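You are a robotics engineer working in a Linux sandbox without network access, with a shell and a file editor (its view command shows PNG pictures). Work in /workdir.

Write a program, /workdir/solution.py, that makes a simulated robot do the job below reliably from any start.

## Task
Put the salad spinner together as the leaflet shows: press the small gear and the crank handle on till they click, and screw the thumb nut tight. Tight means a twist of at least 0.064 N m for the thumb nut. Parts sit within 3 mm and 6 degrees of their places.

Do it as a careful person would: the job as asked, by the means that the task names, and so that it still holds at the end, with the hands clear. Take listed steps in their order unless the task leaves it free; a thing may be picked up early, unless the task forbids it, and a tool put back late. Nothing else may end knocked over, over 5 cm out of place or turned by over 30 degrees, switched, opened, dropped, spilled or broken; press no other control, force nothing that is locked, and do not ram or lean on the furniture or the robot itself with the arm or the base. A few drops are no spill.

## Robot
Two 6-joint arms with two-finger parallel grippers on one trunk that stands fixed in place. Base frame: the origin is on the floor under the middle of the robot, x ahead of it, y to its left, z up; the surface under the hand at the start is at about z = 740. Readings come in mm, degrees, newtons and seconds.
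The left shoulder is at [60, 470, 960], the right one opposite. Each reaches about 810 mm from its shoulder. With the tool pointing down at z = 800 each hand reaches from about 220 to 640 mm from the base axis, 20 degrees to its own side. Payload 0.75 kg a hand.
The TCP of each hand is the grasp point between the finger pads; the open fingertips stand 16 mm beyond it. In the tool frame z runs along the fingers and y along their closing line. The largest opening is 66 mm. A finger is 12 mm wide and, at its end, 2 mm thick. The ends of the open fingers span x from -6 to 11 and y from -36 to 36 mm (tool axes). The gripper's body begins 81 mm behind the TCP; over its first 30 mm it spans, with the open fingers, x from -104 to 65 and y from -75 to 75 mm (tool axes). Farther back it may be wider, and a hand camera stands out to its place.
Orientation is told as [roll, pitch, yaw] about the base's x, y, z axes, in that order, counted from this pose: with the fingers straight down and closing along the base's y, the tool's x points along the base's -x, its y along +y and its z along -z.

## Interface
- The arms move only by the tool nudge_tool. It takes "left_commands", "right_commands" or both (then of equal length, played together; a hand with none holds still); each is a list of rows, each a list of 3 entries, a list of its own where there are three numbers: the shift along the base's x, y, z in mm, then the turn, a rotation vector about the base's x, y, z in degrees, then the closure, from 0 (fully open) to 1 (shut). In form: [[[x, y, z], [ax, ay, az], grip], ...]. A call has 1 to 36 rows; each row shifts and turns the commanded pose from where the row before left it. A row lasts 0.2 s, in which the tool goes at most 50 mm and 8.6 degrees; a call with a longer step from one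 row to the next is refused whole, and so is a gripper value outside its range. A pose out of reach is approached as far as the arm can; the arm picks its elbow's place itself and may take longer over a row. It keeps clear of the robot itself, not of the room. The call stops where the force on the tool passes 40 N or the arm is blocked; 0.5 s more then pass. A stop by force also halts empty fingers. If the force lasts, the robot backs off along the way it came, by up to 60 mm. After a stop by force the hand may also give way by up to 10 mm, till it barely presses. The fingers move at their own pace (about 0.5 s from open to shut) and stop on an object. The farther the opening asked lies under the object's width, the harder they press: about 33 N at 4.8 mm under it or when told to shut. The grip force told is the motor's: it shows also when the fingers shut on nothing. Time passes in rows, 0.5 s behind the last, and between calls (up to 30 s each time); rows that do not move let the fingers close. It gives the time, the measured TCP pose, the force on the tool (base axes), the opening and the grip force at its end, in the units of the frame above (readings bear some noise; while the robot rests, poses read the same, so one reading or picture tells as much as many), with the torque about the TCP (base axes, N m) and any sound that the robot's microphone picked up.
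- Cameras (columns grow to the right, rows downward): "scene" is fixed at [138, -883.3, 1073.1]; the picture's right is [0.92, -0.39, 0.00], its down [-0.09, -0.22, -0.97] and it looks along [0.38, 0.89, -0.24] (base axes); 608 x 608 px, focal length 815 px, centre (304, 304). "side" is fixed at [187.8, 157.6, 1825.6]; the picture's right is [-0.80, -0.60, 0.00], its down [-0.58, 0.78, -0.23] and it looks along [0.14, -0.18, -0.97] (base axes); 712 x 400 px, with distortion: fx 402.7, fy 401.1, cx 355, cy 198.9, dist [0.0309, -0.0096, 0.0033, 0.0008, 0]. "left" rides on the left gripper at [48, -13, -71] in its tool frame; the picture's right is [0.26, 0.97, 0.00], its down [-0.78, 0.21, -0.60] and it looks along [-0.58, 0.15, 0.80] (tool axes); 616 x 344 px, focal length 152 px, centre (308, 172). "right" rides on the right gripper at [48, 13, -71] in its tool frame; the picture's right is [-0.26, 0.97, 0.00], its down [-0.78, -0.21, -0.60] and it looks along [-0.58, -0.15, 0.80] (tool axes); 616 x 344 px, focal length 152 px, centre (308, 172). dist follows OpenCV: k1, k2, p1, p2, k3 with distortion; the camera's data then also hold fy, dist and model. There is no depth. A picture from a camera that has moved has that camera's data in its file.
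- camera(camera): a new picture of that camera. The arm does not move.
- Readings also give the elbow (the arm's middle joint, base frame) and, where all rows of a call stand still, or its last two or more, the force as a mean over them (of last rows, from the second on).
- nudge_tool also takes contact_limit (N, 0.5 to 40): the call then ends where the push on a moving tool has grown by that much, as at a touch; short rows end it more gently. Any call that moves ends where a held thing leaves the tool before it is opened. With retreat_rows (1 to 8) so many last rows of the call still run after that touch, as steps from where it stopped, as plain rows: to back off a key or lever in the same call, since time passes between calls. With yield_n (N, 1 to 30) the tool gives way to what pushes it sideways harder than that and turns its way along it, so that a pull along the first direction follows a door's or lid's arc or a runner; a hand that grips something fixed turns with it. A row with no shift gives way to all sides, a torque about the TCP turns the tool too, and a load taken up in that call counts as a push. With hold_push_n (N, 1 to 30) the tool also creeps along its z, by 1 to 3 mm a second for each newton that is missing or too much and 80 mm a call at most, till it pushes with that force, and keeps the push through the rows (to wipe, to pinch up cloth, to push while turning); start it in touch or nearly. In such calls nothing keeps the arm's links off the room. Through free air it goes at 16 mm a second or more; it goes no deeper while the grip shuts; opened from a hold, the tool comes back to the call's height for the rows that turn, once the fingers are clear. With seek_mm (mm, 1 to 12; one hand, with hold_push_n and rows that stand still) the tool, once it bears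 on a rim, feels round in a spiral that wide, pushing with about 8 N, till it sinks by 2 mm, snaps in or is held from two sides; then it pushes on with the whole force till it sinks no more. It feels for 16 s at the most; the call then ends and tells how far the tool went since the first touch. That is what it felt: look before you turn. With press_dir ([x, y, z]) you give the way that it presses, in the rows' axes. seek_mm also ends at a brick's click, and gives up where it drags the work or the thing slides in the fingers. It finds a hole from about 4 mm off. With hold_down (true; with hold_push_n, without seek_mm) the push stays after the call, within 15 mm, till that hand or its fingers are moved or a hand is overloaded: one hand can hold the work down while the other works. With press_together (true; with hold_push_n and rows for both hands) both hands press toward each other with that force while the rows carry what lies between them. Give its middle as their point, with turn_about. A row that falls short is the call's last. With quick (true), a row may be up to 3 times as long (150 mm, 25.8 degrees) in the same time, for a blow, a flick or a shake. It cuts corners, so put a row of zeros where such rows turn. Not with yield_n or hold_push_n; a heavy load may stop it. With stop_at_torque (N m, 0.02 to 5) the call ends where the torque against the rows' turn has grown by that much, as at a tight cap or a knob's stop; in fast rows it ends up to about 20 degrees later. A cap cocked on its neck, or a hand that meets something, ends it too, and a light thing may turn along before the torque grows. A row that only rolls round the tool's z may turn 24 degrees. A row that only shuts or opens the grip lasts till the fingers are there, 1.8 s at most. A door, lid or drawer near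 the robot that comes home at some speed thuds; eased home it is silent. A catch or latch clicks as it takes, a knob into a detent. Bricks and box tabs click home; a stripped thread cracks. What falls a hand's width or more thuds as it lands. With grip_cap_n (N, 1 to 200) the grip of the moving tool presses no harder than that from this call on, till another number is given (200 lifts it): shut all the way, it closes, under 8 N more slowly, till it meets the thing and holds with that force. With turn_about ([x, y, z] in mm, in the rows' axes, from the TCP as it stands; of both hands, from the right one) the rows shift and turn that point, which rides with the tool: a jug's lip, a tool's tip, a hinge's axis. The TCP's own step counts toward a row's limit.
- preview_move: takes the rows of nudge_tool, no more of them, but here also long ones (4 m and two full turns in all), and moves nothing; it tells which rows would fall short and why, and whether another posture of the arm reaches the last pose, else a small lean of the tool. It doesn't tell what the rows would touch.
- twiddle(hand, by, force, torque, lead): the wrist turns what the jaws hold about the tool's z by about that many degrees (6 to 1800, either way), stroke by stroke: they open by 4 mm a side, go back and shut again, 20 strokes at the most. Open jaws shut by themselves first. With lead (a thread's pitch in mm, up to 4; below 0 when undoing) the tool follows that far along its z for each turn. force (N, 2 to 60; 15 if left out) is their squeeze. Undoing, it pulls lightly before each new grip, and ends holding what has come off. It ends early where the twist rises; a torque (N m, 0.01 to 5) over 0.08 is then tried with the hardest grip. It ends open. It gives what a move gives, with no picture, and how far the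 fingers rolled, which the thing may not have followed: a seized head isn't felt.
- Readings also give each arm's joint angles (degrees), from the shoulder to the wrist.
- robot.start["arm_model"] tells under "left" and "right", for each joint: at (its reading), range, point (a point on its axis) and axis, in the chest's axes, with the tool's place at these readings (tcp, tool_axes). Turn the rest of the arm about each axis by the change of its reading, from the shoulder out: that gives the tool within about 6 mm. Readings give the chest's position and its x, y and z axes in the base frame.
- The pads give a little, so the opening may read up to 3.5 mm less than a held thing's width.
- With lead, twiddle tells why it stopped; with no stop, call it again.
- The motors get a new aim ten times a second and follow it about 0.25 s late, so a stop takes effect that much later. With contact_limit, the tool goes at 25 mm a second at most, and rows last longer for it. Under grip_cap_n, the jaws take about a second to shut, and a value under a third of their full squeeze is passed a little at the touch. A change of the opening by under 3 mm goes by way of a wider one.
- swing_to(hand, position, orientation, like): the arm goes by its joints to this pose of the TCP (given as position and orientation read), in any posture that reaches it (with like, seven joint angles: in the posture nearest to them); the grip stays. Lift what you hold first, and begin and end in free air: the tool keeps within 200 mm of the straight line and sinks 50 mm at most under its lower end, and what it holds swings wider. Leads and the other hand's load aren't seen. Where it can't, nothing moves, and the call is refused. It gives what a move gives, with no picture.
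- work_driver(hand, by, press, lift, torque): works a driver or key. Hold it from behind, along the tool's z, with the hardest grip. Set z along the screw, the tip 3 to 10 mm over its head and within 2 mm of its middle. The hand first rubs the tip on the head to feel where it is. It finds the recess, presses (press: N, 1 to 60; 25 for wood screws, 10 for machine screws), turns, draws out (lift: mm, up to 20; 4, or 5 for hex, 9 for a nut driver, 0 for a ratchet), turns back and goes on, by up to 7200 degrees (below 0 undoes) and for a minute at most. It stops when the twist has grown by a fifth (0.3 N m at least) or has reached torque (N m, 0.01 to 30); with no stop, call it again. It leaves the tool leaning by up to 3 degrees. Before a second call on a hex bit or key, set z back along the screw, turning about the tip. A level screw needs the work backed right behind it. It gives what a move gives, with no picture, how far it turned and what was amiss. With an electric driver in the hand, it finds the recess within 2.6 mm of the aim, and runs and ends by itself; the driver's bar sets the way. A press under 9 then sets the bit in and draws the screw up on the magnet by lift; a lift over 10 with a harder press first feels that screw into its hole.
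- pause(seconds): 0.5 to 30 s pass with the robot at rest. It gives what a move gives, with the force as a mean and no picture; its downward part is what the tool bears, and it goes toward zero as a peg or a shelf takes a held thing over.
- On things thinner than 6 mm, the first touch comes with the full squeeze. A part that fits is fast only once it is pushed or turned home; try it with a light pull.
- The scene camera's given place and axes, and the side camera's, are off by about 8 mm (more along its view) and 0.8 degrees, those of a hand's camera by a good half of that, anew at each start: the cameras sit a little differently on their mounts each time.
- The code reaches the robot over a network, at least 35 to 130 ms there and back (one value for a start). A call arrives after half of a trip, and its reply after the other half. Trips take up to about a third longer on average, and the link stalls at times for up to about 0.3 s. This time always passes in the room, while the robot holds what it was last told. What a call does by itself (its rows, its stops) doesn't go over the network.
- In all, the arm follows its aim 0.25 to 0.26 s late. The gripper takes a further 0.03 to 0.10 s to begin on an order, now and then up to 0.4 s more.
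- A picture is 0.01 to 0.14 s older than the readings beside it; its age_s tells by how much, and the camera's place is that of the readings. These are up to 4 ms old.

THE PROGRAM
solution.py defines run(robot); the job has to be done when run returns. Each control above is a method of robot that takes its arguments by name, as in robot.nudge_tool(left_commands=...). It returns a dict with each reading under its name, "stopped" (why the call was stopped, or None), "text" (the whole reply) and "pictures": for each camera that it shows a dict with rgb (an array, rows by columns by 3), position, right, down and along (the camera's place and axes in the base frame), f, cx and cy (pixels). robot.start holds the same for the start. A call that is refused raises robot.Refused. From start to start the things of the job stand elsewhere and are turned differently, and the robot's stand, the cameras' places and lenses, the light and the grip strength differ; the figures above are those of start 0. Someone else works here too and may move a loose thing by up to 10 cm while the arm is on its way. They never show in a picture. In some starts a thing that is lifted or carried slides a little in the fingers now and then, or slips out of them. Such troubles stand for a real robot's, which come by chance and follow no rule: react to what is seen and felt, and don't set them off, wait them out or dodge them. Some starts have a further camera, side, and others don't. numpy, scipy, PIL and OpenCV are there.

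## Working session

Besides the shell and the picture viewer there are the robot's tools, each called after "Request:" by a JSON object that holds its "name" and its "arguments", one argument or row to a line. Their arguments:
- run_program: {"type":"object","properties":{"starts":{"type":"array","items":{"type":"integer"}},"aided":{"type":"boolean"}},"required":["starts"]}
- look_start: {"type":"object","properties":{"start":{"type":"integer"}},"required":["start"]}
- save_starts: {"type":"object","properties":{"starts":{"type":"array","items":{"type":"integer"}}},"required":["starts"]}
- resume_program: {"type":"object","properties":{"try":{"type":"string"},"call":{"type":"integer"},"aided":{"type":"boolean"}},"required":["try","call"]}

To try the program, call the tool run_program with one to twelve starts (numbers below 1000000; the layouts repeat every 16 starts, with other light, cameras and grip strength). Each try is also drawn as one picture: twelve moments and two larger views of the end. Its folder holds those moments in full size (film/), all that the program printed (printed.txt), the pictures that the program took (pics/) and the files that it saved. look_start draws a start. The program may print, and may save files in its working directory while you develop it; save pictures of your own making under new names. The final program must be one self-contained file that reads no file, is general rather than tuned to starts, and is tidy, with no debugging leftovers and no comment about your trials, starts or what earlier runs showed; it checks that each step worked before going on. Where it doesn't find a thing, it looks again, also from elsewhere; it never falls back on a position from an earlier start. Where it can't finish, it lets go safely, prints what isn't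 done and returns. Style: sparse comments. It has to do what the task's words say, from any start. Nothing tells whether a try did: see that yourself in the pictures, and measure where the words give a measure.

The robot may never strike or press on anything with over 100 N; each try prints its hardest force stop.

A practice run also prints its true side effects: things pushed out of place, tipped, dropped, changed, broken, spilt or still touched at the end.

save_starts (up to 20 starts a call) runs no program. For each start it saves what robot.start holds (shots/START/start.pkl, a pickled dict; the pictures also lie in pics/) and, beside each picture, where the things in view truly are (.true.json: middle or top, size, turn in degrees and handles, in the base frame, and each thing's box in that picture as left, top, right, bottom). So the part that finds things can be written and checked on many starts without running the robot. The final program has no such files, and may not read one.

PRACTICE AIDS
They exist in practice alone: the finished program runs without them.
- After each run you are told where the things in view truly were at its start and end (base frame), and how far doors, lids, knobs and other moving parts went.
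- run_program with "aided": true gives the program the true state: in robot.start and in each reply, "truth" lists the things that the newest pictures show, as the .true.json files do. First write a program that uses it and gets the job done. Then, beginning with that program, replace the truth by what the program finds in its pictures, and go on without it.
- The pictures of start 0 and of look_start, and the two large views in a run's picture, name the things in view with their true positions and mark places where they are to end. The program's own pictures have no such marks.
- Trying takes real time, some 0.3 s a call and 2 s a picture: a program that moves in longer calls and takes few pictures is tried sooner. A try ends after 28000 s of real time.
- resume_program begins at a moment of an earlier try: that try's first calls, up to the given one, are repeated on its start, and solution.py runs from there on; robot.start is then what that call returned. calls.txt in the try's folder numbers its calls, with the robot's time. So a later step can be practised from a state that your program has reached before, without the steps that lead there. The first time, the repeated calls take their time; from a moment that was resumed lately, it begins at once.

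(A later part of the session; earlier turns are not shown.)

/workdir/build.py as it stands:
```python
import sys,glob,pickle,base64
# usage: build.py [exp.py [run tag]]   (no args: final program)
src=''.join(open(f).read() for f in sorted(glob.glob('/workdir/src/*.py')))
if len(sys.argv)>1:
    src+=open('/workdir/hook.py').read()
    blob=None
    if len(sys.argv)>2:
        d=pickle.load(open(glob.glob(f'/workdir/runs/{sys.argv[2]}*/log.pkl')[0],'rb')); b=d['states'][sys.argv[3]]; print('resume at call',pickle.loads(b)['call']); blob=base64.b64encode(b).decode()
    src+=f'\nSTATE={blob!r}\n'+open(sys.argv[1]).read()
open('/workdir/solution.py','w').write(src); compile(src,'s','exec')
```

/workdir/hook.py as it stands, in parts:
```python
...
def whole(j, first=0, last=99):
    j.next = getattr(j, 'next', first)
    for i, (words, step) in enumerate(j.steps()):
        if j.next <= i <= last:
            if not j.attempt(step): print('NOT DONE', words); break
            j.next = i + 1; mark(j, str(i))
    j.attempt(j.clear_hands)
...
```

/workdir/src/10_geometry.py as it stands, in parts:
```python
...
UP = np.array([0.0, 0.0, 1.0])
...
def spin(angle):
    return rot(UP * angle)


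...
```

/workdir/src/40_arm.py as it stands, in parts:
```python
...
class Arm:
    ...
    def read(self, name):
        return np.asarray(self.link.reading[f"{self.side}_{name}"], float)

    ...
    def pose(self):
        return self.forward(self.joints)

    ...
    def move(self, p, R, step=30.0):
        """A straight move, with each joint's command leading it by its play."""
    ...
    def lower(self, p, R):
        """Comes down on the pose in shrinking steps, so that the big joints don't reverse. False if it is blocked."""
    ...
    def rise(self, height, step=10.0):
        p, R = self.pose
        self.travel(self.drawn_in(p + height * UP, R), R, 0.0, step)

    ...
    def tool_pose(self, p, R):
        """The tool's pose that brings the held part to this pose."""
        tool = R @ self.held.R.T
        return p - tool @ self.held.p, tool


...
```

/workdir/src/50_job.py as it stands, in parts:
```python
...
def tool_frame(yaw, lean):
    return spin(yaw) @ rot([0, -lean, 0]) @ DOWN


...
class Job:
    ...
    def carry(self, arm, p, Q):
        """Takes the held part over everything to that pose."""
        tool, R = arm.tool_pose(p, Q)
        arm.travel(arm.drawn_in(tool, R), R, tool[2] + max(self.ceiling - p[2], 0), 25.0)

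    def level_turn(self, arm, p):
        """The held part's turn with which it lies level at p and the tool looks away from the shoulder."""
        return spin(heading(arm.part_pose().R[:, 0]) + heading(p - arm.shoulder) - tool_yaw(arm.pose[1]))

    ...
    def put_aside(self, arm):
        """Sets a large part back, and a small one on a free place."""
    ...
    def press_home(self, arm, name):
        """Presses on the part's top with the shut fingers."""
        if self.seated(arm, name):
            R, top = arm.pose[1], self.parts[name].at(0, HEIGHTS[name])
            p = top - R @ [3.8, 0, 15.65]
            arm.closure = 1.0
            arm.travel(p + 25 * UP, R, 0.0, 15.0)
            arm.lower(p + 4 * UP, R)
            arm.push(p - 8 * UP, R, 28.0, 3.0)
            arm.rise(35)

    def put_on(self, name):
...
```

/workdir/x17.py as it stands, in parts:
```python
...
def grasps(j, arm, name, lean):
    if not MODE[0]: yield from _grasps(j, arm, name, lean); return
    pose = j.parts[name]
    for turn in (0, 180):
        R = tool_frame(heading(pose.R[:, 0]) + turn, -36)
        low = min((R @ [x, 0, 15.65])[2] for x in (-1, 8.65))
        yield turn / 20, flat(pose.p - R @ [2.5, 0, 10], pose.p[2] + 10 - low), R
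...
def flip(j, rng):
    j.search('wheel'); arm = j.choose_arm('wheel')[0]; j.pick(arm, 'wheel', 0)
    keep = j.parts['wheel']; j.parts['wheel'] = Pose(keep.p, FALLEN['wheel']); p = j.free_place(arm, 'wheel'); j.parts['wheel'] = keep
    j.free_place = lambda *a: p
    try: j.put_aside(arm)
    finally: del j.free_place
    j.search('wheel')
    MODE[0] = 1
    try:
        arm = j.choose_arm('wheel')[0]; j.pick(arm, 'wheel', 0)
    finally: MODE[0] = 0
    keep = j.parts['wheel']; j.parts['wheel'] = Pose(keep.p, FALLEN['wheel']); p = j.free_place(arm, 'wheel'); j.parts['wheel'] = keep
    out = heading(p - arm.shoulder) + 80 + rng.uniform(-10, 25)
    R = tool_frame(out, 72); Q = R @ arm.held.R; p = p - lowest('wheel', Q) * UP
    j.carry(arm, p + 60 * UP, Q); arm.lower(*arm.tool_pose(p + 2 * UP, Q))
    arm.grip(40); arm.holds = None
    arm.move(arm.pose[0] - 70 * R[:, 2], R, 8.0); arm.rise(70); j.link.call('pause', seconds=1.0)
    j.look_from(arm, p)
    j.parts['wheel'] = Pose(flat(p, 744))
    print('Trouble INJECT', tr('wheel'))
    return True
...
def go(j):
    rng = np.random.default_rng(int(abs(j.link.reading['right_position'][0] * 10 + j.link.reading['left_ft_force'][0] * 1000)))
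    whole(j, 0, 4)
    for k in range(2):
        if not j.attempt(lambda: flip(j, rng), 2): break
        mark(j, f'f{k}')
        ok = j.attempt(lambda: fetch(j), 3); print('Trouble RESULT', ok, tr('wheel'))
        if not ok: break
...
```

Request:
{"name": "run_program", "arguments": {
  "starts": [89,91,93,90],
  "aided": true
}}

```text
start 89: the program ran to its end; ended at 532 s after 368 calls; force stops 0; side effects: none; picture: runs/053_start89/film.png
truly, at the start (base frame, mm): spinner bowl middle [465.0, 35.0, 783.0], turned -90.0 degrees; spinner basket middle [377.0, 353.0, 776.0], turned -93.0 degrees; drive disc middle [525.0, 240.0, 766.0], turned -93.0 degrees; spinner lid middle [516.0, -257.0, 771.0], turned 138.0 degrees; crank wheel middle [313.0, -335.0, 762.0], turned 134.0 degrees; small gear middle [505.0, -88.0, 747.0], turned -100.0 degrees; thumb nut middle [286.0, 12.0, 747.0], turned 60.0 degrees; crank handle middle [286.0, -138.0, 759.0], turned 164.0 degrees; black parts tray middle [440.0, -255.0, 746.0], turned -90.0 degrees; grey parts tray middle [450.0, 299.0, 746.0], turned -93.0 degrees
truly, at the end (base frame, mm): spinner bowl middle [355.0, 43.0, 783.0], turned -90.0 degrees; spinner basket middle [356.0, 42.0, 781.0], turned -131.0 degrees; drive disc middle [357.0, 43.0, 829.0], turned -95.0 degrees; spinner lid middle [357.0, 44.0, 847.0], turned -117.0 degrees; crank wheel middle [439.0, -320.0, 763.0], turned -146.0 degrees; small gear middle [505.0, -88.0, 747.0], turned -100.0 degrees; thumb nut middle [344.0, -216.0, 751.0], turned 37.0 degrees; crank handle middle [286.0, -138.0, 759.0], turned 164.0 degrees; black parts tray middle [440.0, -255.0, 746.0], turned -90.0 degrees; green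 napkin middle [447.0, -586.0, 758.0]; grey parts tray middle [450.0, 299.0, 746.0], turned -93.0 degrees; blue checked towel middle [727.0, -593.0, 756.0]
['Trouble: the left arm was stopped on its way.', 'Trouble INJECT T(425,-311 z744 y23 t0)', 'Trouble RESULT True T(423,-334 z744 y-139 t0)', 'Trouble INJECT T(433,-294 z744 y6 t0)', 'Trouble RESULT True T(439,-320 z744 y-146 t0)']

start 91: the program ran to its end; ended at 422 s after 310 calls; force stops 0; side effects: none; picture: runs/053_start91/film.png
truly, at the start (base frame, mm): spinner bowl middle [343.0, -57.0, 783.0], turned -102.0 degrees; spinner basket middle [352.0, 271.0, 776.0], turned -88.0 degrees; drive disc middle [509.0, 172.0, 766.0], turned -88.0 degrees; spinner lid middle [501.0, -305.0, 771.0], turned -93.0 degrees; crank wheel middle [324.0, -265.0, 762.0], turned -66.0 degrees; small gear middle [552.0, 4.0, 747.0], turned 43.0 degrees; thumb nut middle [491.0, -523.0, 747.0], turned 169.0 degrees; crank handle middle [523.0, -93.0, 755.0], turned -150.0 degrees; black parts tray middle [436.0, -347.0, 746.0], turned -93.0 degrees; grey parts tray middle [429.0, 224.0, 746.0], turned -88.0 degrees
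truly, at the end (base frame, mm): spinner bowl middle [352.0, -20.0, 783.0], turned -101.0 degrees; spinner basket middle [352.0, -20.0, 781.0], turned -114.0 degrees; drive disc middle [353.0, -20.0, 829.0], turned -113.0 degrees; spinner lid middle [353.0, -19.0, 847.0], turned -123.0 degrees; crank wheel middle [436.0, -270.0, 763.0], turned -151.0 degrees; small gear middle [552.0, 4.0, 747.0], turned 43.0 degrees; thumb nut middle [491.0, -523.0, 747.0], turned 169.0 degrees; crank handle middle [523.0, -93.0, 755.0], turned -150.0 degrees; black parts tray middle [436.0, -347.0, 746.0], turned -93.0 degrees; grey parts tray middle [429.0, 224.0, 746.0], turned -88.0 degrees; green napkin middle [447.0, -686.0, 758.0]
['Trouble INJECT T(481,-256 z744 y-53 t0)', 'Trouble RESULT True T(453,-318 z744 y-158 t0)', 'Trouble INJECT T(458,-251 z744 y-75 t0)', 'Trouble RESULT True T(436,-270 z744 y-151 t0)']

start 93: the program ran to its end; ended at 498 s after 374 calls; force stops 0; side effects: none; picture: runs/053_start93/film.png
truly, at the start (base frame, mm): spinner bowl middle [514.0, 110.0, 783.0], turned 91.0 degrees; spinner basket middle [355.0, 461.0, 776.0], turned -89.0 degrees; drive disc middle [510.0, 360.0, 766.0], turned -89.0 degrees; spinner lid middle [502.0, -110.0, 771.0], turned -90.0 degrees; crank wheel middle [367.0, -272.0, 762.0], turned -96.0 degrees; small gear middle [300.0, -42.0, 751.0], turned -7.0 degrees; thumb nut middle [538.0, -237.0, 751.0], turned 136.0 degrees; crank handle middle [286.0, -175.0, 759.0], turned -105.0 degrees; black parts tray middle [440.0, -155.0, 746.0], turned -90.0 degrees; grey parts tray middle [431.0, 413.0, 746.0], turned -89.0 degrees
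truly, at the end (base frame, mm): spinner bowl middle [352.0, 84.0, 783.0], turned 90.0 degrees; spinner basket middle [352.0, 83.0, 781.0], turned -139.0 degrees; drive disc middle [352.0, 83.0, 829.0], turned -127.0 degrees; spinner lid middle [352.0, 84.0, 847.0], turned -116.0 degrees; crank wheel middle [415.0, -164.0, 763.0], turned -160.0 degrees; small gear middle [304.0, -366.0, 747.0], turned -46.0 degrees; thumb nut middle [540.0, -237.0, 751.0], turned 135.0 degrees; crank handle middle [290.0, -174.0, 759.0], turned -106.0 degrees; black parts tray middle [444.0, -155.0, 746.0], turned -90.0 degrees; grey parts tray middle [431.0, 413.0, 746.0], turned -89.0 degrees; green napkin middle [448.0, -486.0, 758.0]
['Trouble INJECT T(447,-159 z744 y-157 t0)', 'Trouble RESULT True T(435,-145 z744 y-138 t0)', 'Trouble INJECT T(351,-204 z744 y21 t0)', 'Trouble: the right arm was stopped on its way.', 'Trouble RESULT True T(415,-164 z744 y-160 t0)']

start 90: the program ran to its end; ended at 398 s after 313 calls; force stops 0; side effects: none; picture: runs/053_start90/film.png
truly, at the start (base frame, mm): spinner bowl middle [533.0, 49.0, 783.0], turned -77.0 degrees; spinner basket middle [426.0, 393.0, 776.0], turned -94.0 degrees; drive disc middle [571.0, 277.0, 766.0], turned -94.0 degrees; spinner lid middle [552.0, -210.0, 771.0], turned -90.0 degrees; crank wheel middle [381.0, -310.0, 762.0], turned 57.0 degrees; small gear middle [589.0, -342.0, 751.0], turned 129.0 degrees; thumb nut middle [316.0, 2.0, 747.0], turned 106.0 degrees; crank handle middle [347.0, -154.0, 759.0], turned -48.0 degrees; black parts tray middle [490.0, -255.0, 746.0], turned -90.0 degrees; grey parts tray middle [497.0, 337.0, 746.0], turned -94.0 degrees
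truly, at the end (base frame, mm): spinner bowl middle [375.0, -1.0, 783.0], turned -79.0 degrees; spinner basket middle [375.0, -1.0, 781.0], turned -138.0 degrees; drive disc middle [376.0, -1.0, 829.0], turned -134.0 degrees; spinner lid middle [377.0, -2.0, 847.0], turned -125.0 degrees; crank wheel middle [485.0, -342.0, 763.0], turned 146.0 degrees; small gear middle [589.0, -342.0, 751.0], turned 129.0 degrees; thumb nut middle [319.0, -456.0, 747.0], turned 49.0 degrees; crank handle middle [373.0, -204.0, 759.0], turned -15.0 degrees; black parts tray middle [490.0, -255.0, 746.0], turned -90.0 degrees; green napkin middle [498.0, -586.0, 758.0]; grey parts tray middle [497.0, 337.0, 746.0], turned -94.0 degrees; blue checked towel middle [777.0, -593.0, 756.0]
['Trouble INJECT T(413,-251 z744 y-76 t0)', 'Trouble RESULT True T(443,-318 z744 y-159 t0)', 'Trouble: the right arm was stopped on its way.', 'Trouble: the right arm was stopped on its way.']
```

```bash
cd /workdir; for s in 89 93 90; do echo "=== $s"; awk '/^== 4/{c++} c>=1' runs/053_start$s/trace.txt | grep -v "free_place\|push\|search\|release" | cut -c1-200 | head -42; done
```

```text
=== 89
== 4 at call 207 clock 247.7 pics 46 cpu 34 wall 447
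 221 grip: 0 -> 20.8 tcp 316.7,-350.1,769.2 T(313,-335 z744 y134 t0)
 222 pick: wheel (315.2,-348.3,744.0 y133 t0.4 s0.65/210) r lean0 q6 75 str285 w20.8 held 2.4,0.0,25.2 T(314,-335 z768 y135 t0)
 234 grip: 34.5 -> 35.0 tcp 469.2,-319.4,769.4 T(462,-314 z744 y-159 t0)
 245 grip: 0 -> 20.9 tcp 475.2,-316.4,767.5 T(462,-314 z744 y-159 t0)
 246 pick: wheel (467.5,-319.4,744.6 y-160 t0.5 s0.63/191) r lean36 q6 3 str561 w20.9 held -6.7,-0.0,23.4 T(462,-314 z770 y-159 t0)
 254 grip: 40 -> 39.8 tcp 475.9,-340.0,806.2 T(457,-317 z727 y19 t60)
Trouble INJECT T(425,-311 z744 y23 t0)
== f0 at call 260 clock 342.5 pics 53 cpu 61 wall 617
 271 grip: 0 -> 20.4 tcp 411.2,-322.3,770.8 T(425,-311 z744 y23 t0)
 272 pick: wheel (412.2,-322.3,744.1 y22 t0.9 s0.64/237) r lean12 q6 -160 str422 w20.4 held 6.4,0.0,25.9 T(427,-310 z769 y23 t0)
 284 grip: 34.5 -> 34.5 tcp 426.0,-336.2,771.0 T(423,-334 z744 y-139 t0)
Trouble RESULT True T(423,-334 z744 y-139 t0)
 286 grip: 48.5 -> 48.6 tcp 427.0,-336.4,809.6 T(423,-334 z744 y-139 t0)
 301 grip: 0 -> 20.8 tcp 429.7,-333.6,768.9 T(424,-334 z744 y-139 t0)
 302 pick: wheel (426.1,-336.0,743.5 y-140 t0.1 s0.61/188) r lean0 q6 -17 str394 w20.8 held 4.4,0.0,25.3 T(423,-335 z770 y-139 t0)
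 314 grip: 34.5 -> 35.1 tcp 468.4,-319.6,769.2 T(460,-315 z744 y-160 t0)
 328 grip: 0 -> 20.7 tcp 470.5,-318.2,766.6 T(458,-315 z744 y-160 t0)
 329 pick: wheel (465.2,-320.3,744.4 y-160 t0.3 s0.60/176) r lean36 q6 4 str558 w20.7 held -8.6,-0.0,21.2 T(459,-315 z768 y-160 t0)
 337 grip: 40 -> 39.8 tcp 467.4,-342.6,804.9 T(433,-294 z744 y6 t0)
Trouble INJECT T(433,-294 z744 y6 t0)
== f1 at call 343 clock 494.3 pics 65 cpu 109 wall 891
 354 grip: 0 -> 20.6 tcp 418.4,-302.8,770.7 T(433,-294 z744 y6 t0)
 355 pick: wheel (420.2,-302.7,744.3 y5 t0.9 s0.66/232) r lean12 q6 -153 str437 w20.6 held 7.5,-0.0,25.4 T(436,-292 z769 y6 t0)
 367 grip: 34.5 -> 34.5 tcp 445.5,-322.8,773.2 T(439,-320 z744 y-146 t0)
Trouble RESULT True T(439,-320 z744 y-146 t0)
=== 93
== 4 at call 210 clock 251.8 pics 44 cpu 33 wall 476
 221 grip: 0 -> 20.8 tcp 367.6,-261.7,770.0 T(369,-271 z744 y-96 t0)
 222 pick: wheel (366.9,-264.4,744.2 y-96 t0.4 s0.67/210) r lean0 q6 -51 str372 w20.8 held 2.9,0.0,25.9 T(368,-272 z767 y-96 t0)
 234 grip: 34.5 -> 34.8 tcp 409.0,-209.6,770.4 T(402,-214 z744 y-143 t0)
 245 grip: 0 -> 20.9 tcp 413.8,-206.7,769.0 T(402,-214 z744 y-143 t0)
 246 pick: wheel (407.1,-211.5,744.9 y-143 t0.2 s0.72/214) r lean37 q6 -1 str560 w20.9 held -7.5,0.0,24.3 T(401,-215 z766 y-143 t1)
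 254 grip: 40 -> 39.5 tcp 423.6,-234.2,807.3 T(447,-159 z744 y-157 t0)
Trouble INJECT T(447,-159 z744 y-157 t0)
== f0 at call 260 clock 326.6 pics 50 cpu 44 wall 607
 273 grip: 0 -> 21.0 tcp 452.1,-160.9,771.6 T(448,-160 z744 y-157 t0)
 274 pick: wheel (452.8,-159.7,744.4 y-157 t0.2 s0.86/266) r lean22 q6 30 str430 w21.0 held 9.2,0.0,25.6 T(449,-159 z767 y-157 t0)
 285 grip: 34.5 -> 35.0 tcp 436.6,-143.3,772.2 T(435,-145 z744 y-138 t0)
Trouble RESULT True T(435,-145 z744 y-138 t0)
 287 grip: 49.0 -> 48.8 tcp 437.5,-142.7,810.3 T(435,-145 z744 y-138 t0)
 298 grip: 0 -> 20.7 tcp 441.6,-142.2,770.0 T(435,-146 z744 y-139 t0)
 299 pick: wheel (439.2,-142.6,744.2 y-139 t0.1 s0.72/207) r lean0 q6 -2 str507 w20.7 held 2.1,0.0,25.7 T(437,-145 z769 y-139 t0)
 311 grip: 34.5 -> 34.9 tcp 412.3,-209.4,769.9 T(406,-213 z744 y-143 t0)
 322 grip: 0 -> 21.2 tcp 417.4,-206.6,767.8 T(406,-214 z744 y-143 t0)
 323 pick: wheel (411.0,-210.7,744.9 y-143 t0.3 s0.76/221) r lean36 q6 -1 str563 w21.2 held -7.3,0.0,22.9 T(407,-213 z770 y-144 t0)
 331 grip: 40 -> 40.0 tcp 418.1,-233.7,808.0 T(351,-204 z744 y21 t0)
Trouble INJECT T(351,-204 z744 y21 t0)
== f1 at call 337 clock 438.7 pics 60 cpu 58 wall 798
 348 grip: 0 -> 20.6 tcp 342.4,-209.2,772.5 T(352,-204 z744 y21 t0)
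 349 pick: wheel (340.6,-210.1,744.5 y21 t0.8 s0.80/262) r lean22 q6 -159 str449 w20.6 held 8.6,0.0,26.7 T(351,-203 z769 y21 t0)
   [350] stopped in row 6 (right hand): the held thing left the tool; the commanded pose is now the measured one
Trouble: the right arm was stopped on its way.
 360 grip: 0 -> 20.8 tcp 329.2,-226.9,772.3 T(338,-219 z744 y46 t0)
 361 pick: wheel (328.4,-227.9,744.5 y46 t0.4 s0.82/241) r lean22 q6 164 str434 w20.8 held 9.2,-0.0,26.2 T(338,-218 z770 y45 t0)
 373 grip: 34.5 -> 34.5 tcp 421.8,-163.9,773.8 T(415,-164 z744 y-160 t0)
Trouble RESULT True T(415,-164 z744 y-160 t0)
=== 90
== 4 at call 209 clock 246.5 pics 42 cpu 35 wall 467
 220 grip: 0 -> 20.8 tcp 388.2,-317.0,768.9 T(382,-310 z744 y58 t0)
 221 pick: wheel (389.2,-313.5,744.2 y58 t0.4 s0.78/250) r lean0 q6 145 str364 w20.8 held 3.5,-0.0,24.6 T(382,-310 z769 y58 t0)
 233 grip: 34.5 -> 34.9 tcp 471.9,-306.2,768.9 T(447,-316 z744 y-159 t0)
 244 grip: 0 -> 20.9 tcp 476.7,-303.8,766.4 T(447,-315 z744 y-159 t0)
 245 pick: wheel (469.6,-307.3,745.0 y-158 t0.2 s0.76/233) r lean36 q6 -1 str566 w20.9 held -6.1,-0.0,21.9 T(447,-315 z771 y-159 t0)
 253 grip: 40 -> 39.7 tcp 479.1,-328.6,807.7 T(413,-251 z744 y-76 t0)
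Trouble INJECT T(413,-251 z744 y-76 t0)
== f0 at call 259 clock 322.5 pics 48 cpu 41 wall 602
 272 grip: 0 -> 21.0 tcp 422.2,-235.1,771.4 T(413,-251 z744 y-76 t0)
 273 pick: wheel (422.7,-237.7,744.1 y-75 t0.2 s0.77/242) r lean6 q6 -81 str427 w21.0 held 5.4,0.0,26.8 T(413,-251 z771 y-76 t0)
 285 grip: 34.5 -> 34.8 tcp 467.0,-309.9,770.7 T(443,-318 z744 y-159 t0)
Trouble RESULT True T(443,-318 z744 y-159 t0)
 287 grip: 48.8 -> 48.9 tcp 467.8,-309.3,810.1 T(443,-318 z744 y-159 t0)
 298 grip: 0 -> 21.2 tcp 465.9,-311.5,768.7 T(443,-320 z744 y-160 t0)
 299 pick: wheel (464.7,-310.6,744.2 y-159 t0.2 s0.79/234) r lean0 q6 -1 str440 w21.2 held 0.6,0.0,24.5 T(445,-319 z770 y-160 t0)
   [301] stopped in row 1 (right hand): the held thing left the tool; the commanded pose is now the measured one
Trouble: the right arm was stopped on its way.
 311 grip: 0 -> 20.9 tcp 500.7,-339.0,769.5 T(478,-338 z744 y146 t0)
 312 pick: wheel (498.9,-337.4,744.2 y147 t0.2 s0.83/249) r lean0 q6 48 str461 w8.2 held 2.5,0.0,25.3 T(484,-343 z742 y145 t5)
   [313] stopped in row 3 (right hand): the held thing left the tool; the commanded pose is now the measured one
Trouble: the right arm was stopped on its way.
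```

```bash
cd /workdir; python3 - <<'E'
s=open('/workdir/x17.py').read()
s=s.replace("R = tool_frame(out, 72)","R = tool_frame(out, 100)").replace("arm.lower(*arm.tool_pose(p + 2 * UP, Q))","arm.lower(*arm.tool_pose(p + 42 * UP, Q))").replace("j.carry(arm, p + 60 * UP, Q)","j.carry(arm, p + 80 * UP, Q)")
s=s.replace("arm.move(arm.pose[0] - 70 * R[:, 2], R, 8.0); arm.rise(70)","arm.move(arm.pose[0] - 40 * R[:, 2] + 30 * UP, R, 8.0); arm.rise(70)")
s=s.replace("whole(j, 0, 4)","whole(j, 0, 0); j.mounted = ['bowl']; j.put_on('basket') if 0 else None; whole(j, 1, 4)")
open('/workdir/x17.py','w').write(s)
E
python3 build.py x17.py
```

```text
(no output)
```

Request:
{"name": "run_program", "arguments": {
  "starts": [89,91,94,95],
  "aided": true
}}

```text
start 89: the program ran to its end; ended at 542 s after 367 calls; force stops 0; side effects: none; picture: runs/054_start89/film.png
truly, at the start (base frame, mm): spinner bowl middle [465.0, 35.0, 783.0], turned -90.0 degrees; spinner basket middle [377.0, 353.0, 776.0], turned -93.0 degrees; drive disc middle [525.0, 240.0, 766.0], turned -93.0 degrees; spinner lid middle [516.0, -257.0, 771.0], turned 138.0 degrees; crank wheel middle [313.0, -335.0, 762.0], turned 134.0 degrees; small gear middle [505.0, -88.0, 747.0], turned -100.0 degrees; thumb nut middle [286.0, 12.0, 747.0], turned 60.0 degrees; crank handle middle [286.0, -138.0, 759.0], turned 164.0 degrees; black parts tray middle [440.0, -255.0, 746.0], turned -90.0 degrees; grey parts tray middle [450.0, 299.0, 746.0], turned -93.0 degrees
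truly, at the end (base frame, mm): spinner bowl middle [357.0, 39.0, 783.0], turned -89.0 degrees; spinner basket middle [358.0, 39.0, 781.0], turned -127.0 degrees; drive disc middle [358.0, 39.0, 829.0], turned -82.0 degrees; spinner lid middle [359.0, 39.0, 847.0], turned -121.0 degrees; crank wheel middle [475.0, -246.0, 763.0], turned -152.0 degrees; small gear middle [505.0, -88.0, 747.0], turned -100.0 degrees; thumb nut middle [348.0, -212.0, 751.0], turned 37.0 degrees; crank handle middle [287.0, -138.0, 759.0], turned 164.0 degrees; black parts tray middle [441.0, -255.0, 746.0], turned -90.0 degrees; grey parts tray middle [450.0, 299.0, 746.0], turned -93.0 degrees; green napkin middle [447.0, -586.0, 758.0]; blue checked towel middle [727.0, -593.0, 756.0]
['Trouble INJECT T(404,-173 z744 y-136 t0)', 'Trouble RESULT True T(479,-236 z744 y-151 t0)', 'Trouble INJECT T(460,-243 z744 y-118 t0)', 'Trouble RESULT True T(475,-246 z744 y-152 t0)']

start 91: the program ran to its end; ended at 459 s after 322 calls; force stops 0; side effects: none; picture: runs/054_start91/film.png
truly, at the start (base frame, mm): spinner bowl middle [343.0, -57.0, 783.0], turned -102.0 degrees; spinner basket middle [352.0, 271.0, 776.0], turned -88.0 degrees; drive disc middle [509.0, 172.0, 766.0], turned -88.0 degrees; spinner lid middle [501.0, -305.0, 771.0], turned -93.0 degrees; crank wheel middle [324.0, -265.0, 762.0], turned -66.0 degrees; small gear middle [552.0, 4.0, 747.0], turned 43.0 degrees; thumb nut middle [491.0, -523.0, 747.0], turned 169.0 degrees; crank handle middle [523.0, -93.0, 755.0], turned -150.0 degrees; black parts tray middle [436.0, -347.0, 746.0], turned -93.0 degrees; grey parts tray middle [429.0, 224.0, 746.0], turned -88.0 degrees
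truly, at the end (base frame, mm): spinner bowl middle [351.0, -20.0, 783.0], turned -102.0 degrees; spinner basket middle [351.0, -20.0, 781.0], turned -115.0 degrees; drive disc middle [351.0, -21.0, 829.0], turned -117.0 degrees; spinner lid middle [350.0, -21.0, 847.0], turned -123.0 degrees; crank wheel middle [469.0, -273.0, 763.0], turned -154.0 degrees; small gear middle [552.0, 4.0, 747.0], turned 43.0 degrees; thumb nut middle [491.0, -523.0, 747.0], turned 169.0 degrees; crank handle middle [523.0, -93.0, 755.0], turned -150.0 degrees; black parts tray middle [436.0, -347.0, 746.0], turned -93.0 degrees; grey parts tray middle [429.0, 224.0, 746.0], turned -88.0 degrees; green napkin middle [447.0, -686.0, 758.0]; spinner leaflet middle [799.0, 53.0, 873.0], turned -108.0 degrees
['Trouble INJECT T(430,-227 z742 y-18 t8)', 'Trouble RESULT True T(413,-272 z744 y-151 t0)', 'Trouble INJECT T(465,-218 z740 y-155 t10)', 'Trouble RESULT True T(469,-273 z744 y-154 t0)']

start 94: the program ran to its end; ended at 467 s after 339 calls; force stops 0; side effects: none; picture: runs/054_start94/film.png
truly, at the start (base frame, mm): spinner bowl middle [486.0, 50.0, 783.0], turned -173.0 degrees; spinner basket middle [475.0, 373.0, 776.0], turned -84.0 degrees; drive disc middle [638.0, 285.0, 766.0], turned -84.0 degrees; spinner lid middle [606.0, -231.0, 771.0], turned -85.0 degrees; crank wheel middle [445.0, -324.0, 762.0], turned -90.0 degrees; small gear middle [446.0, -80.0, 747.0], turned 88.0 degrees; thumb nut middle [349.0, -287.0, 747.0], turned 167.0 degrees; crank handle middle [491.0, -450.0, 755.0], turned -14.0 degrees; black parts tray middle [540.0, -255.0, 746.0], turned -90.0 degrees
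truly, at the end (base frame, mm): spinner bowl middle [412.0, 14.0, 783.0], turned -172.0 degrees; spinner basket middle [413.0, 14.0, 781.0], turned -123.0 degrees; drive disc middle [414.0, 14.0, 829.0], turned -119.0 degrees; spinner lid middle [415.0, 14.0, 847.0], turned -128.0 degrees; crank wheel middle [507.0, -265.0, 763.0], turned -155.0 degrees; small gear middle [448.0, -140.0, 751.0], turned 85.0 degrees; thumb nut middle [349.0, -287.0, 747.0], turned 167.0 degrees; crank handle middle [491.0, -450.0, 755.0], turned -14.0 degrees; black parts tray middle [540.0, -255.0, 746.0], turned -90.0 degrees; green napkin middle [548.0, -586.0, 758.0]; grey parts tray middle [555.0, 332.0, 746.0], turned -84.0 degrees; spinner leaflet middle [871.0, -23.0, 873.0], turned -87.0 degrees
['Trouble INJECT T(460,-211 z744 y25 t0)', 'Trouble RESULT True T(480,-281 z744 y-135 t0)', 'Trouble INJECT T(503,-232 z744 y-42 t0)', 'Trouble RESULT True T(507,-265 z744 y-155 t0)']

start 95: the program ran to its end; ended at 455 s after 338 calls; force stops 0; side effects: none; picture: runs/054_start95/film.png
truly, at the start (base frame, mm): spinner bowl middle [512.0, 53.0, 783.0], turned 179.0 degrees; spinner basket middle [375.0, 384.0, 776.0], turned -96.0 degrees; drive disc middle [516.0, 264.0, 766.0], turned -96.0 degrees; spinner lid middle [491.0, -214.0, 771.0], turned -87.0 degrees; crank wheel middle [332.0, -299.0, 762.0], turned -51.0 degrees; small gear middle [510.0, -364.0, 751.0], turned 118.0 degrees; thumb nut middle [269.0, 54.0, 747.0], turned -4.0 degrees; crank handle middle [417.0, -396.0, 759.0], turned 115.0 degrees; black parts tray middle [432.0, -262.0, 746.0], turned -87.0 degrees; grey parts tray middle [444.0, 326.0, 746.0], turned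 -96.0 degrees
truly, at the end (base frame, mm): spinner bowl middle [358.0, -7.0, 783.0], turned 175.0 degrees; spinner basket middle [358.0, -7.0, 781.0], turned -139.0 degrees; drive disc middle [359.0, -7.0, 829.0], turned -134.0 degrees; spinner lid middle [360.0, -7.0, 847.0], turned -124.0 degrees; crank wheel middle [374.0, -233.0, 763.0], turned -144.0 degrees; small gear middle [510.0, -364.0, 751.0], turned 118.0 degrees; thumb nut middle [307.0, -467.0, 747.0], turned -73.0 degrees; crank handle middle [417.0, -396.0, 759.0], turned 115.0 degrees; black parts tray middle [432.0, -262.0, 746.0], turned -87.0 degrees; grey parts tray middle [444.0, 326.0, 746.0], turned -96.0 degrees; green napkin middle [447.0, -586.0, 758.0]
['Trouble INJECT T(406,-247 z744 y-123 t0)', 'Trouble RESULT True T(406,-243 z744 y-148 t0)', 'Trouble: the right arm was stopped on its way.', 'Trouble INJECT T(363,-198 z744 y-112 t0)', 'Trouble RESULT True T(374,-233 z744 y-144 t0)']
```

```bash
cd /workdir; python3 - <<'E'
s=open('/workdir/x17.py').read()
s=s.replace("""    try: j.put_aside(arm)
    finally: del j.free_place
""","""    j.level_turn = lambda a, q: spin(140) @ Job.level_turn(j, a, q)
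    try: j.put_aside(arm)
    finally: del j.free_place, j.level_turn
""").replace("for turn in (0, 180):","for turn in (0,):").replace("tool_frame(out, 100)","tool_frame(out, 85)").replace("p + 42 * UP","p + 25 * UP")
open('/workdir/x17.py','w').write(s)
E
python3 build.py x17.py
```

```text
(no output)
```

Request:
{"name": "run_program", "arguments": {
  "starts": [89,91,94,95],
  "aided": true
}}

```text
start 89: the program ran to its end; ended at 726 s after 454 calls; force stops 0; side effects: none; picture: runs/055_start89/film.png
truly, at the start (base frame, mm): spinner bowl middle [465.0, 35.0, 783.0], turned -90.0 degrees; spinner basket middle [377.0, 353.0, 776.0], turned -93.0 degrees; drive disc middle [525.0, 240.0, 766.0], turned -93.0 degrees; spinner lid middle [516.0, -257.0, 771.0], turned 138.0 degrees; crank wheel middle [313.0, -335.0, 762.0], turned 134.0 degrees; small gear middle [505.0, -88.0, 747.0], turned -100.0 degrees; thumb nut middle [286.0, 12.0, 747.0], turned 60.0 degrees; crank handle middle [286.0, -138.0, 759.0], turned 164.0 degrees; black parts tray middle [440.0, -255.0, 746.0], turned -90.0 degrees; grey parts tray middle [450.0, 299.0, 746.0], turned -93.0 degrees
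truly, at the end (base frame, mm): spinner bowl middle [356.0, 41.0, 783.0], turned -90.0 degrees; spinner basket middle [357.0, 40.0, 781.0], turned -127.0 degrees; drive disc middle [357.0, 41.0, 829.0], turned -82.0 degrees; spinner lid middle [358.0, 41.0, 847.0], turned -119.0 degrees; crank wheel middle [462.0, -316.0, 763.0], turned -157.0 degrees; small gear middle [505.0, -88.0, 747.0], turned -100.0 degrees; thumb nut middle [348.0, -213.0, 751.0], turned 37.0 degrees; crank handle middle [287.0, -138.0, 759.0], turned 164.0 degrees; black parts tray middle [441.0, -254.0, 746.0], turned -90.0 degrees; green napkin middle [447.0, -586.0, 758.0]; grey parts tray middle [450.0, 299.0, 746.0], turned -93.0 degrees; blue checked towel middle [727.0, -593.0, 756.0]
['Trouble INJECT T(469,-310 z723 y-51 t165)', 'Trouble: fallen over.', 'Trouble RESULT True T(463,-314 z744 y-159 t0)', 'Trouble: the right arm was stopped on its way.', 'Trouble INJECT T(455,-312 z722 y-87 t165)', 'Trouble: fallen over.', 'Trouble RESULT True T(462,-316 z744 y-157 t0)']

start 91: the program ran to its end; ended at 567 s after 367 calls; force stops 0; side effects: none; picture: runs/055_start91/film.png
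truly, at the start (base frame, mm): spinner bowl middle [343.0, -57.0, 783.0], turned -102.0 degrees; spinner basket middle [352.0, 271.0, 776.0], turned -88.0 degrees; drive disc middle [509.0, 172.0, 766.0], turned -88.0 degrees; spinner lid middle [501.0, -305.0, 771.0], turned -93.0 degrees; crank wheel middle [324.0, -265.0, 762.0], turned -66.0 degrees; small gear middle [552.0, 4.0, 747.0], turned 43.0 degrees; thumb nut middle [491.0, -523.0, 747.0], turned 169.0 degrees; crank handle middle [523.0, -93.0, 755.0], turned -150.0 degrees; black parts tray middle [436.0, -347.0, 746.0], turned -93.0 degrees; grey parts tray middle [429.0, 224.0, 746.0], turned -88.0 degrees
truly, at the end (base frame, mm): spinner bowl middle [350.0, -19.0, 783.0], turned -101.0 degrees; spinner basket middle [350.0, -19.0, 781.0], turned -109.0 degrees; drive disc middle [350.0, -20.0, 829.0], turned -113.0 degrees; spinner lid middle [350.0, -20.0, 847.0], turned -123.0 degrees; crank wheel middle [456.0, -299.0, 763.0], turned -156.0 degrees; small gear middle [552.0, 4.0, 747.0], turned 43.0 degrees; thumb nut middle [491.0, -523.0, 747.0], turned 169.0 degrees; crank handle middle [523.0, -93.0, 755.0], turned -150.0 degrees; black parts tray middle [437.0, -347.0, 746.0], turned -93.0 degrees; grey parts tray middle [429.0, 224.0, 746.0], turned -88.0 degrees; green napkin middle [447.0, -686.0, 758.0]
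['Trouble INJECT T(457,-296 z720 y-95 t164)', 'Trouble: fallen over.', 'Trouble RESULT True T(450,-304 z744 y-156 t0)', 'Trouble INJECT T(448,-295 z723 y-83 t165)', 'Trouble: fallen over.', 'Trouble RESULT True T(456,-299 z744 y-156 t0)']

start 94: the program ran to its end; ended at 711 s after 495 calls; force stops 0; side effects: none; picture: runs/055_start94/film.png
truly, at the start (base frame, mm): spinner bowl middle [486.0, 50.0, 783.0], turned -173.0 degrees; spinner basket middle [475.0, 373.0, 776.0], turned -84.0 degrees; drive disc middle [638.0, 285.0, 766.0], turned -84.0 degrees; spinner lid middle [606.0, -231.0, 771.0], turned -85.0 degrees; crank wheel middle [445.0, -324.0, 762.0], turned -90.0 degrees; small gear middle [446.0, -80.0, 747.0], turned 88.0 degrees; thumb nut middle [349.0, -287.0, 747.0], turned 167.0 degrees; crank handle middle [491.0, -450.0, 755.0], turned -14.0 degrees; black parts tray middle [540.0, -255.0, 746.0], turned -90.0 degrees
truly, at the end (base frame, mm): spinner bowl middle [560.0, 17.0, 783.0], turned -176.0 degrees; spinner basket middle [475.0, 373.0, 776.0], turned -84.0 degrees; drive disc middle [638.0, 285.0, 766.0], turned -84.0 degrees; spinner lid middle [642.0, -200.0, 771.0], turned -94.0 degrees; crank wheel middle [471.0, -327.0, 768.0], turned -160.0 degrees; small gear middle [461.0, -25.0, 747.0], turned 100.0 degrees; thumb nut middle [349.0, -287.0, 747.0], turned 167.0 degrees; crank handle middle [501.0, -467.0, 751.0], turned 1.0 degrees; black parts tray middle [573.0, -214.0, 746.0], turned -99.0 degrees; green napkin middle [548.0, -586.0, 758.0]; grey parts tray middle [555.0, 332.0, 746.0], turned -84.0 degrees; blue checked towel middle [827.0, -593.0, 756.0]
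['Trouble: the gear could not be gripped.', 'Trouble: the gear could not be gripped.', 'Trouble: the gear could not be gripped.', 'Trouble: the gear could not be gripped.', 'Trouble: the gear could not be gripped.', 'Trouble: the gear could not be gripped.', 'NOT DONE set the bowl in reach', 'Trouble INJECT T(491,-302 z723 y-37 t165)', 'Trouble: fallen over.', 'Trouble RESULT True T(470,-327 z742 y-159 t8)', 'Trouble INJECT T(455,-313 z724 y-98 t169)', 'Trouble: fallen over.', 'Trouble RESULT True T(471,-327 z742 y-160 t8)']

start 95: the program ran to its end; ended at 583 s after 394 calls; force stops 0; side effects: none; picture: runs/055_start95/film.png
truly, at the start (base frame, mm): spinner bowl middle [512.0, 53.0, 783.0], turned 179.0 degrees; spinner basket middle [375.0, 384.0, 776.0], turned -96.0 degrees; drive disc middle [516.0, 264.0, 766.0], turned -96.0 degrees; spinner lid middle [491.0, -214.0, 771.0], turned -87.0 degrees; crank wheel middle [332.0, -299.0, 762.0], turned -51.0 degrees; small gear middle [510.0, -364.0, 751.0], turned 118.0 degrees; thumb nut middle [269.0, 54.0, 747.0], turned -4.0 degrees; crank handle middle [417.0, -396.0, 759.0], turned 115.0 degrees; black parts tray middle [432.0, -262.0, 746.0], turned -87.0 degrees; grey parts tray middle [444.0, 326.0, 746.0], turned -96.0 degrees
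truly, at the end (base frame, mm): spinner bowl middle [357.0, -1.0, 783.0], turned 176.0 degrees; spinner basket middle [358.0, -1.0, 781.0], turned -139.0 degrees; drive disc middle [358.0, -1.0, 829.0], turned -130.0 degrees; spinner lid middle [359.0, -1.0, 847.0], turned -124.0 degrees; crank wheel middle [399.0, -245.0, 763.0], turned -144.0 degrees; small gear middle [510.0, -364.0, 751.0], turned 118.0 degrees; thumb nut middle [306.0, -467.0, 747.0], turned -74.0 degrees; crank handle middle [417.0, -396.0, 759.0], turned 115.0 degrees; black parts tray middle [432.0, -262.0, 746.0], turned -87.0 degrees; grey parts tray middle [444.0, 326.0, 746.0], turned -96.0 degrees; green napkin middle [447.0, -586.0, 758.0]
['Trouble INJECT T(418,-230 z722 y-39 t165)', 'Trouble: fallen over.', 'Trouble RESULT True T(404,-244 z744 y-148 t0)', 'Trouble INJECT T(399,-228 z723 y-71 t165)', 'Trouble: fallen over.', 'Trouble RESULT True T(399,-245 z744 y-144 t0)']
```

```bash
cd /workdir; head -60 runs/055_start94/trace.txt | cut -c1-220; echo; head -24 runs/054_start94/trace.txt | cut -c1-220; grep -c "out of reach" runs/055*/trace.txt
```

```text
 21 survey: bowl(-4.4,-9.0,0.1) basket(-1.1,-8.2,1.4) disc(-2.1,-9.8,-0.3) lid(-2.2,-7.4,-0.2) wheel(-2.9,-8.3,-2.3) gear(-1.2,-7.0,2.1) nut(-3.0,-5.2,1.8) handle(-3.5,-6.7,1.9) front 332 
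    l[-0.0,-0.1,0.1,2.6,-0.3,2.2] lens 7.1,-0.6,-7.0 0.3,0.2,-0.3 r[-0.0,-0.2,0.5,-1.8,0.6,-0.6] lens 3.8,-0.6,-11.7 -0.0,-0.1,-0.2
== 0 at call 21 clock 36.3 pics 10 cpu 23 wall 96
 28 inspect: bowl (523.1,-22.8,741.6 y0 t0.2 s0.95/248) T(529,-14 z740 y-175 t0)
 28 choose_spot: 404.0,4.0,740.0
 36 lower: BLOCKED 2.8,-0.6,10.4
 42 lower: BLOCKED 1.6,1.5,11.2
 48 lower: BLOCKED 1.2,1.5,11.4
 54 lower: BLOCKED 2.3,0.8,10.8
 60 lower: BLOCKED 1.6,1.8,11.0
 66 lower: BLOCKED 2.7,2.3,11.2
Trouble: the gear could not be gripped.
 68 grip: 62.9 -> 63.3 tcp 451.7,-80.9,811.5 T(451,-314 z744 y-92 t0)
 71 inspect: bowl (536.7,-11.4,742.9 y-0 t0.3 s0.95/240) T(535,-6 z740 y-175 t0)
 71 choose_spot: 404.0,4.0,740.0
 77 lower: BLOCKED 3.3,2.3,11.0
 83 lower: BLOCKED 2.0,2.1,11.2
 89 lower: BLOCKED 1.1,1.6,11.0
 95 lower: BLOCKED 1.7,2.0,11.1
 101 lower: BLOCKED 0.9,1.4,11.2
 107 lower: BLOCKED 1.1,0.8,10.6
Trouble: the gear could not be gripped.
 109 grip: 63.4 -> 62.8 tcp 453.4,-67.9,810.8 T(456,-301 z744 y-94 t0)
 112 inspect: bowl (540.0,-8.6,742.9 y-0 t0.4 s1.00/227) T(538,-2 z740 y-175 t0)
 112 choose_spot: 404.0,4.0,740.0
 118 lower: BLOCKED 1.7,1.7,10.5
 124 lower: BLOCKED 1.6,1.9,10.8
 130 lower: BLOCKED 1.7,1.8,10.9
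 136 lower: BLOCKED 1.9,0.6,11.1
 142 lower: BLOCKED 0.7,2.3,10.9
 148 lower: BLOCKED 0.0,2.2,11.2
Trouble: the gear could not be gripped.
 150 grip: 63.0 -> 63.1 tcp 458.1,-60.3,810.9 T(460,-293 z744 y-95 t0)
 153 inspect: bowl (548.2,-1.3,742.6 y-0 t0.4 s0.93/241) T(547,5 z740 y-175 t0)
 153 choose_spot: 404.0,4.0,740.0
 159 lower: BLOCKED 2.7,2.6,11.0
 165 lower: BLOCKED 2.1,3.8,10.6
 175 lower: BLOCKED 0.4,1.3,3.0
 181 lower: BLOCKED -0.3,2.9,11.4
 187 lower: BLOCKED 0.2,2.0,11.4
 193 lower: BLOCKED 2.0,1.8,10.9
Trouble: the gear could not be gripped.
 195 grip: 62.9 -> 63.0 tcp 460.1,-47.7,810.6 T(463,-283 z744 y-96 t0)
 198 inspect: bowl (553.9,2.0,742.7 y-0 t0.5 s0.98/203) T(552,9 z740 y-177 t0)
 198 choose_spot: 404.0,4.0,740.0
 204 lower: BLOCKED 1.5,1.9,11.2
 210 lower: BLOCKED 0.9,2.4,11.2
 216 lower: BLOCKED 0.9,1.4,11.5
 222 lower: BLOCKED 0.9,1.9,11.1
 228 lower: BLOCKED 1.6,1.5,11.2
 238 lower: BLOCKED 1.9,0.6,3.2
Trouble: the gear could not be gripped.
 240 grip: 63.1 -> 63.1 tcp 460.2,-38.8,800.2 T(466,-273 z744 y-98 t0)
 245 inspect: bowl (550.3,2.6,741.6 y0 t0.7 s0.98/182) T(556,12 z740 y-177 t0)
 245 choose_spot: 404.0,4.0,740.0
 253 lower: BLOCKED -0.5,1.4,11.0
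 259 lower: BLOCKED 0.4,1.0,10.9
 265 lower: BLOCKED 1.0,1.8,11.0
 271 lower: BLOCKED 1.4,1.1,10.9
 280 lower: BLOCKED 2.2,1.4,3.4

 21 survey: bowl(-4.4,-8.5,0.1) basket(-1.0,-7.8,1.3) disc(-2.0,-9.5,-0.2) lid(-2.2,-7.2,-0.1) wheel(-2.7,-8.0,-1.4) gear(-1.5,-6.8,1.7) nut(-3.3,-5.7,1.9) handle(-3.3,-6.7,1.9) front 332 
    l[-0.0,-0.2,0.2,2.5,-0.3,2.2] lens 7.1,-0.6,-7.0 0.3,0.2,-0.3 r[-0.0,-0.3,0.7,-1.8,0.4,-0.7] lens 3.7,-0.6,-11.7 -0.0,-0.1,-0.2
== 0 at call 21 clock 38.2 pics 10 cpu 24 wall 92
 25 inspect: bowl (480.9,42.4,741.9 y0 t0.5 s1.00/245) T(486,50 z740 y-173 t0)
 25 choose_spot: 404.0,8.0,740.0
 35 grip: 0 -> 30.9 tcp 447.4,-82.2,758.0 T(445,-324 z744 y-90 t0)
 36 pick: gear (445.9,-85.6,741.0 y27 t0.1 s0.82/67) r lean0 q6 -29 str549 w30.9 held 3.7,0.0,17.1 T(448,-79 z766 y88 t0)
 36 free_place: 436.0,-188.0,744.0
 46 push: 0.0 (437.9,-187.0,745.9 y-10 t0.4) T(440,-182 z744 y50 t3) F1
 47 grip: 45 -> 45.0 tcp 440.1,-185.2,762.6 T(445,-324 z744 y-90 t0)
 48 release: r lean3 q6 1 str466 T(445,-324 z744 y-90 t0)
 52 inspect: bowl (481.0,42.2,741.8 y0 t0.6 s1.00/244) T(486,50 z740 y-173 t0)
 58 grip: 0 -> 2.5 tcp 424.1,104.1,820.1 T(445,-324 z744 y-90 t0)
 65 lower: BLOCKED 1.2,-1.4,3.0
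 66 grip: 30 -> 29.7 tcp 348.7,67.9,815.2 T(445,-324 z744 y-90 t0)
 69 inspect: bowl (406.3,6.9,741.6 y0 t0.8 s0.99/238) T(412,14 z740 y-172 t0)
== 1 at call 69 clock 112.5 pics 16 cpu 27 wall 198
 71 inspect: bowl (406.3,6.9,741.8 y0 t0.5 s1.00/245) T(412,14 z740 y-172 t0)
 80 grip: 0 -> 24.0 tcp 475.1,366.1,774.9 T(445,-324 z744 y-90 t0)
 81 pick: basket (473.3,366.2,744.7 y0 t0.3 s0.96/181) l lean3 q6 2 str421 w24.0 held 3.4,-0.0,30.0 T(476,374 z769 y-84 t0)
 84 measure: gap 100.9 off -0.4,-0.4 held 2.9,0.2,30.0 s0.19 w24.0 (405.8,6.8,852.1 y-40 t1.4) T(411,14 z850 y-124 t0) F-2
 85 bowl_change: 0.000
 90 measure: gap 22.7 off -1.2,1.1 held 2.9,0.2,30.0 s0.19 w24.0 (405.0,8.2,773.5 y-39 t0.2) T(411,16 z771 y-123 t1) F-0
 92 dip: (406.7,6.0,765.1 y-39 t0.3) T(412,14 z762 y-123 t2) F2
runs/055_start89/trace.txt:0
runs/055_start91/trace.txt:0
runs/055_start94/trace.txt:0
runs/055_start95/trace.txt:0
```

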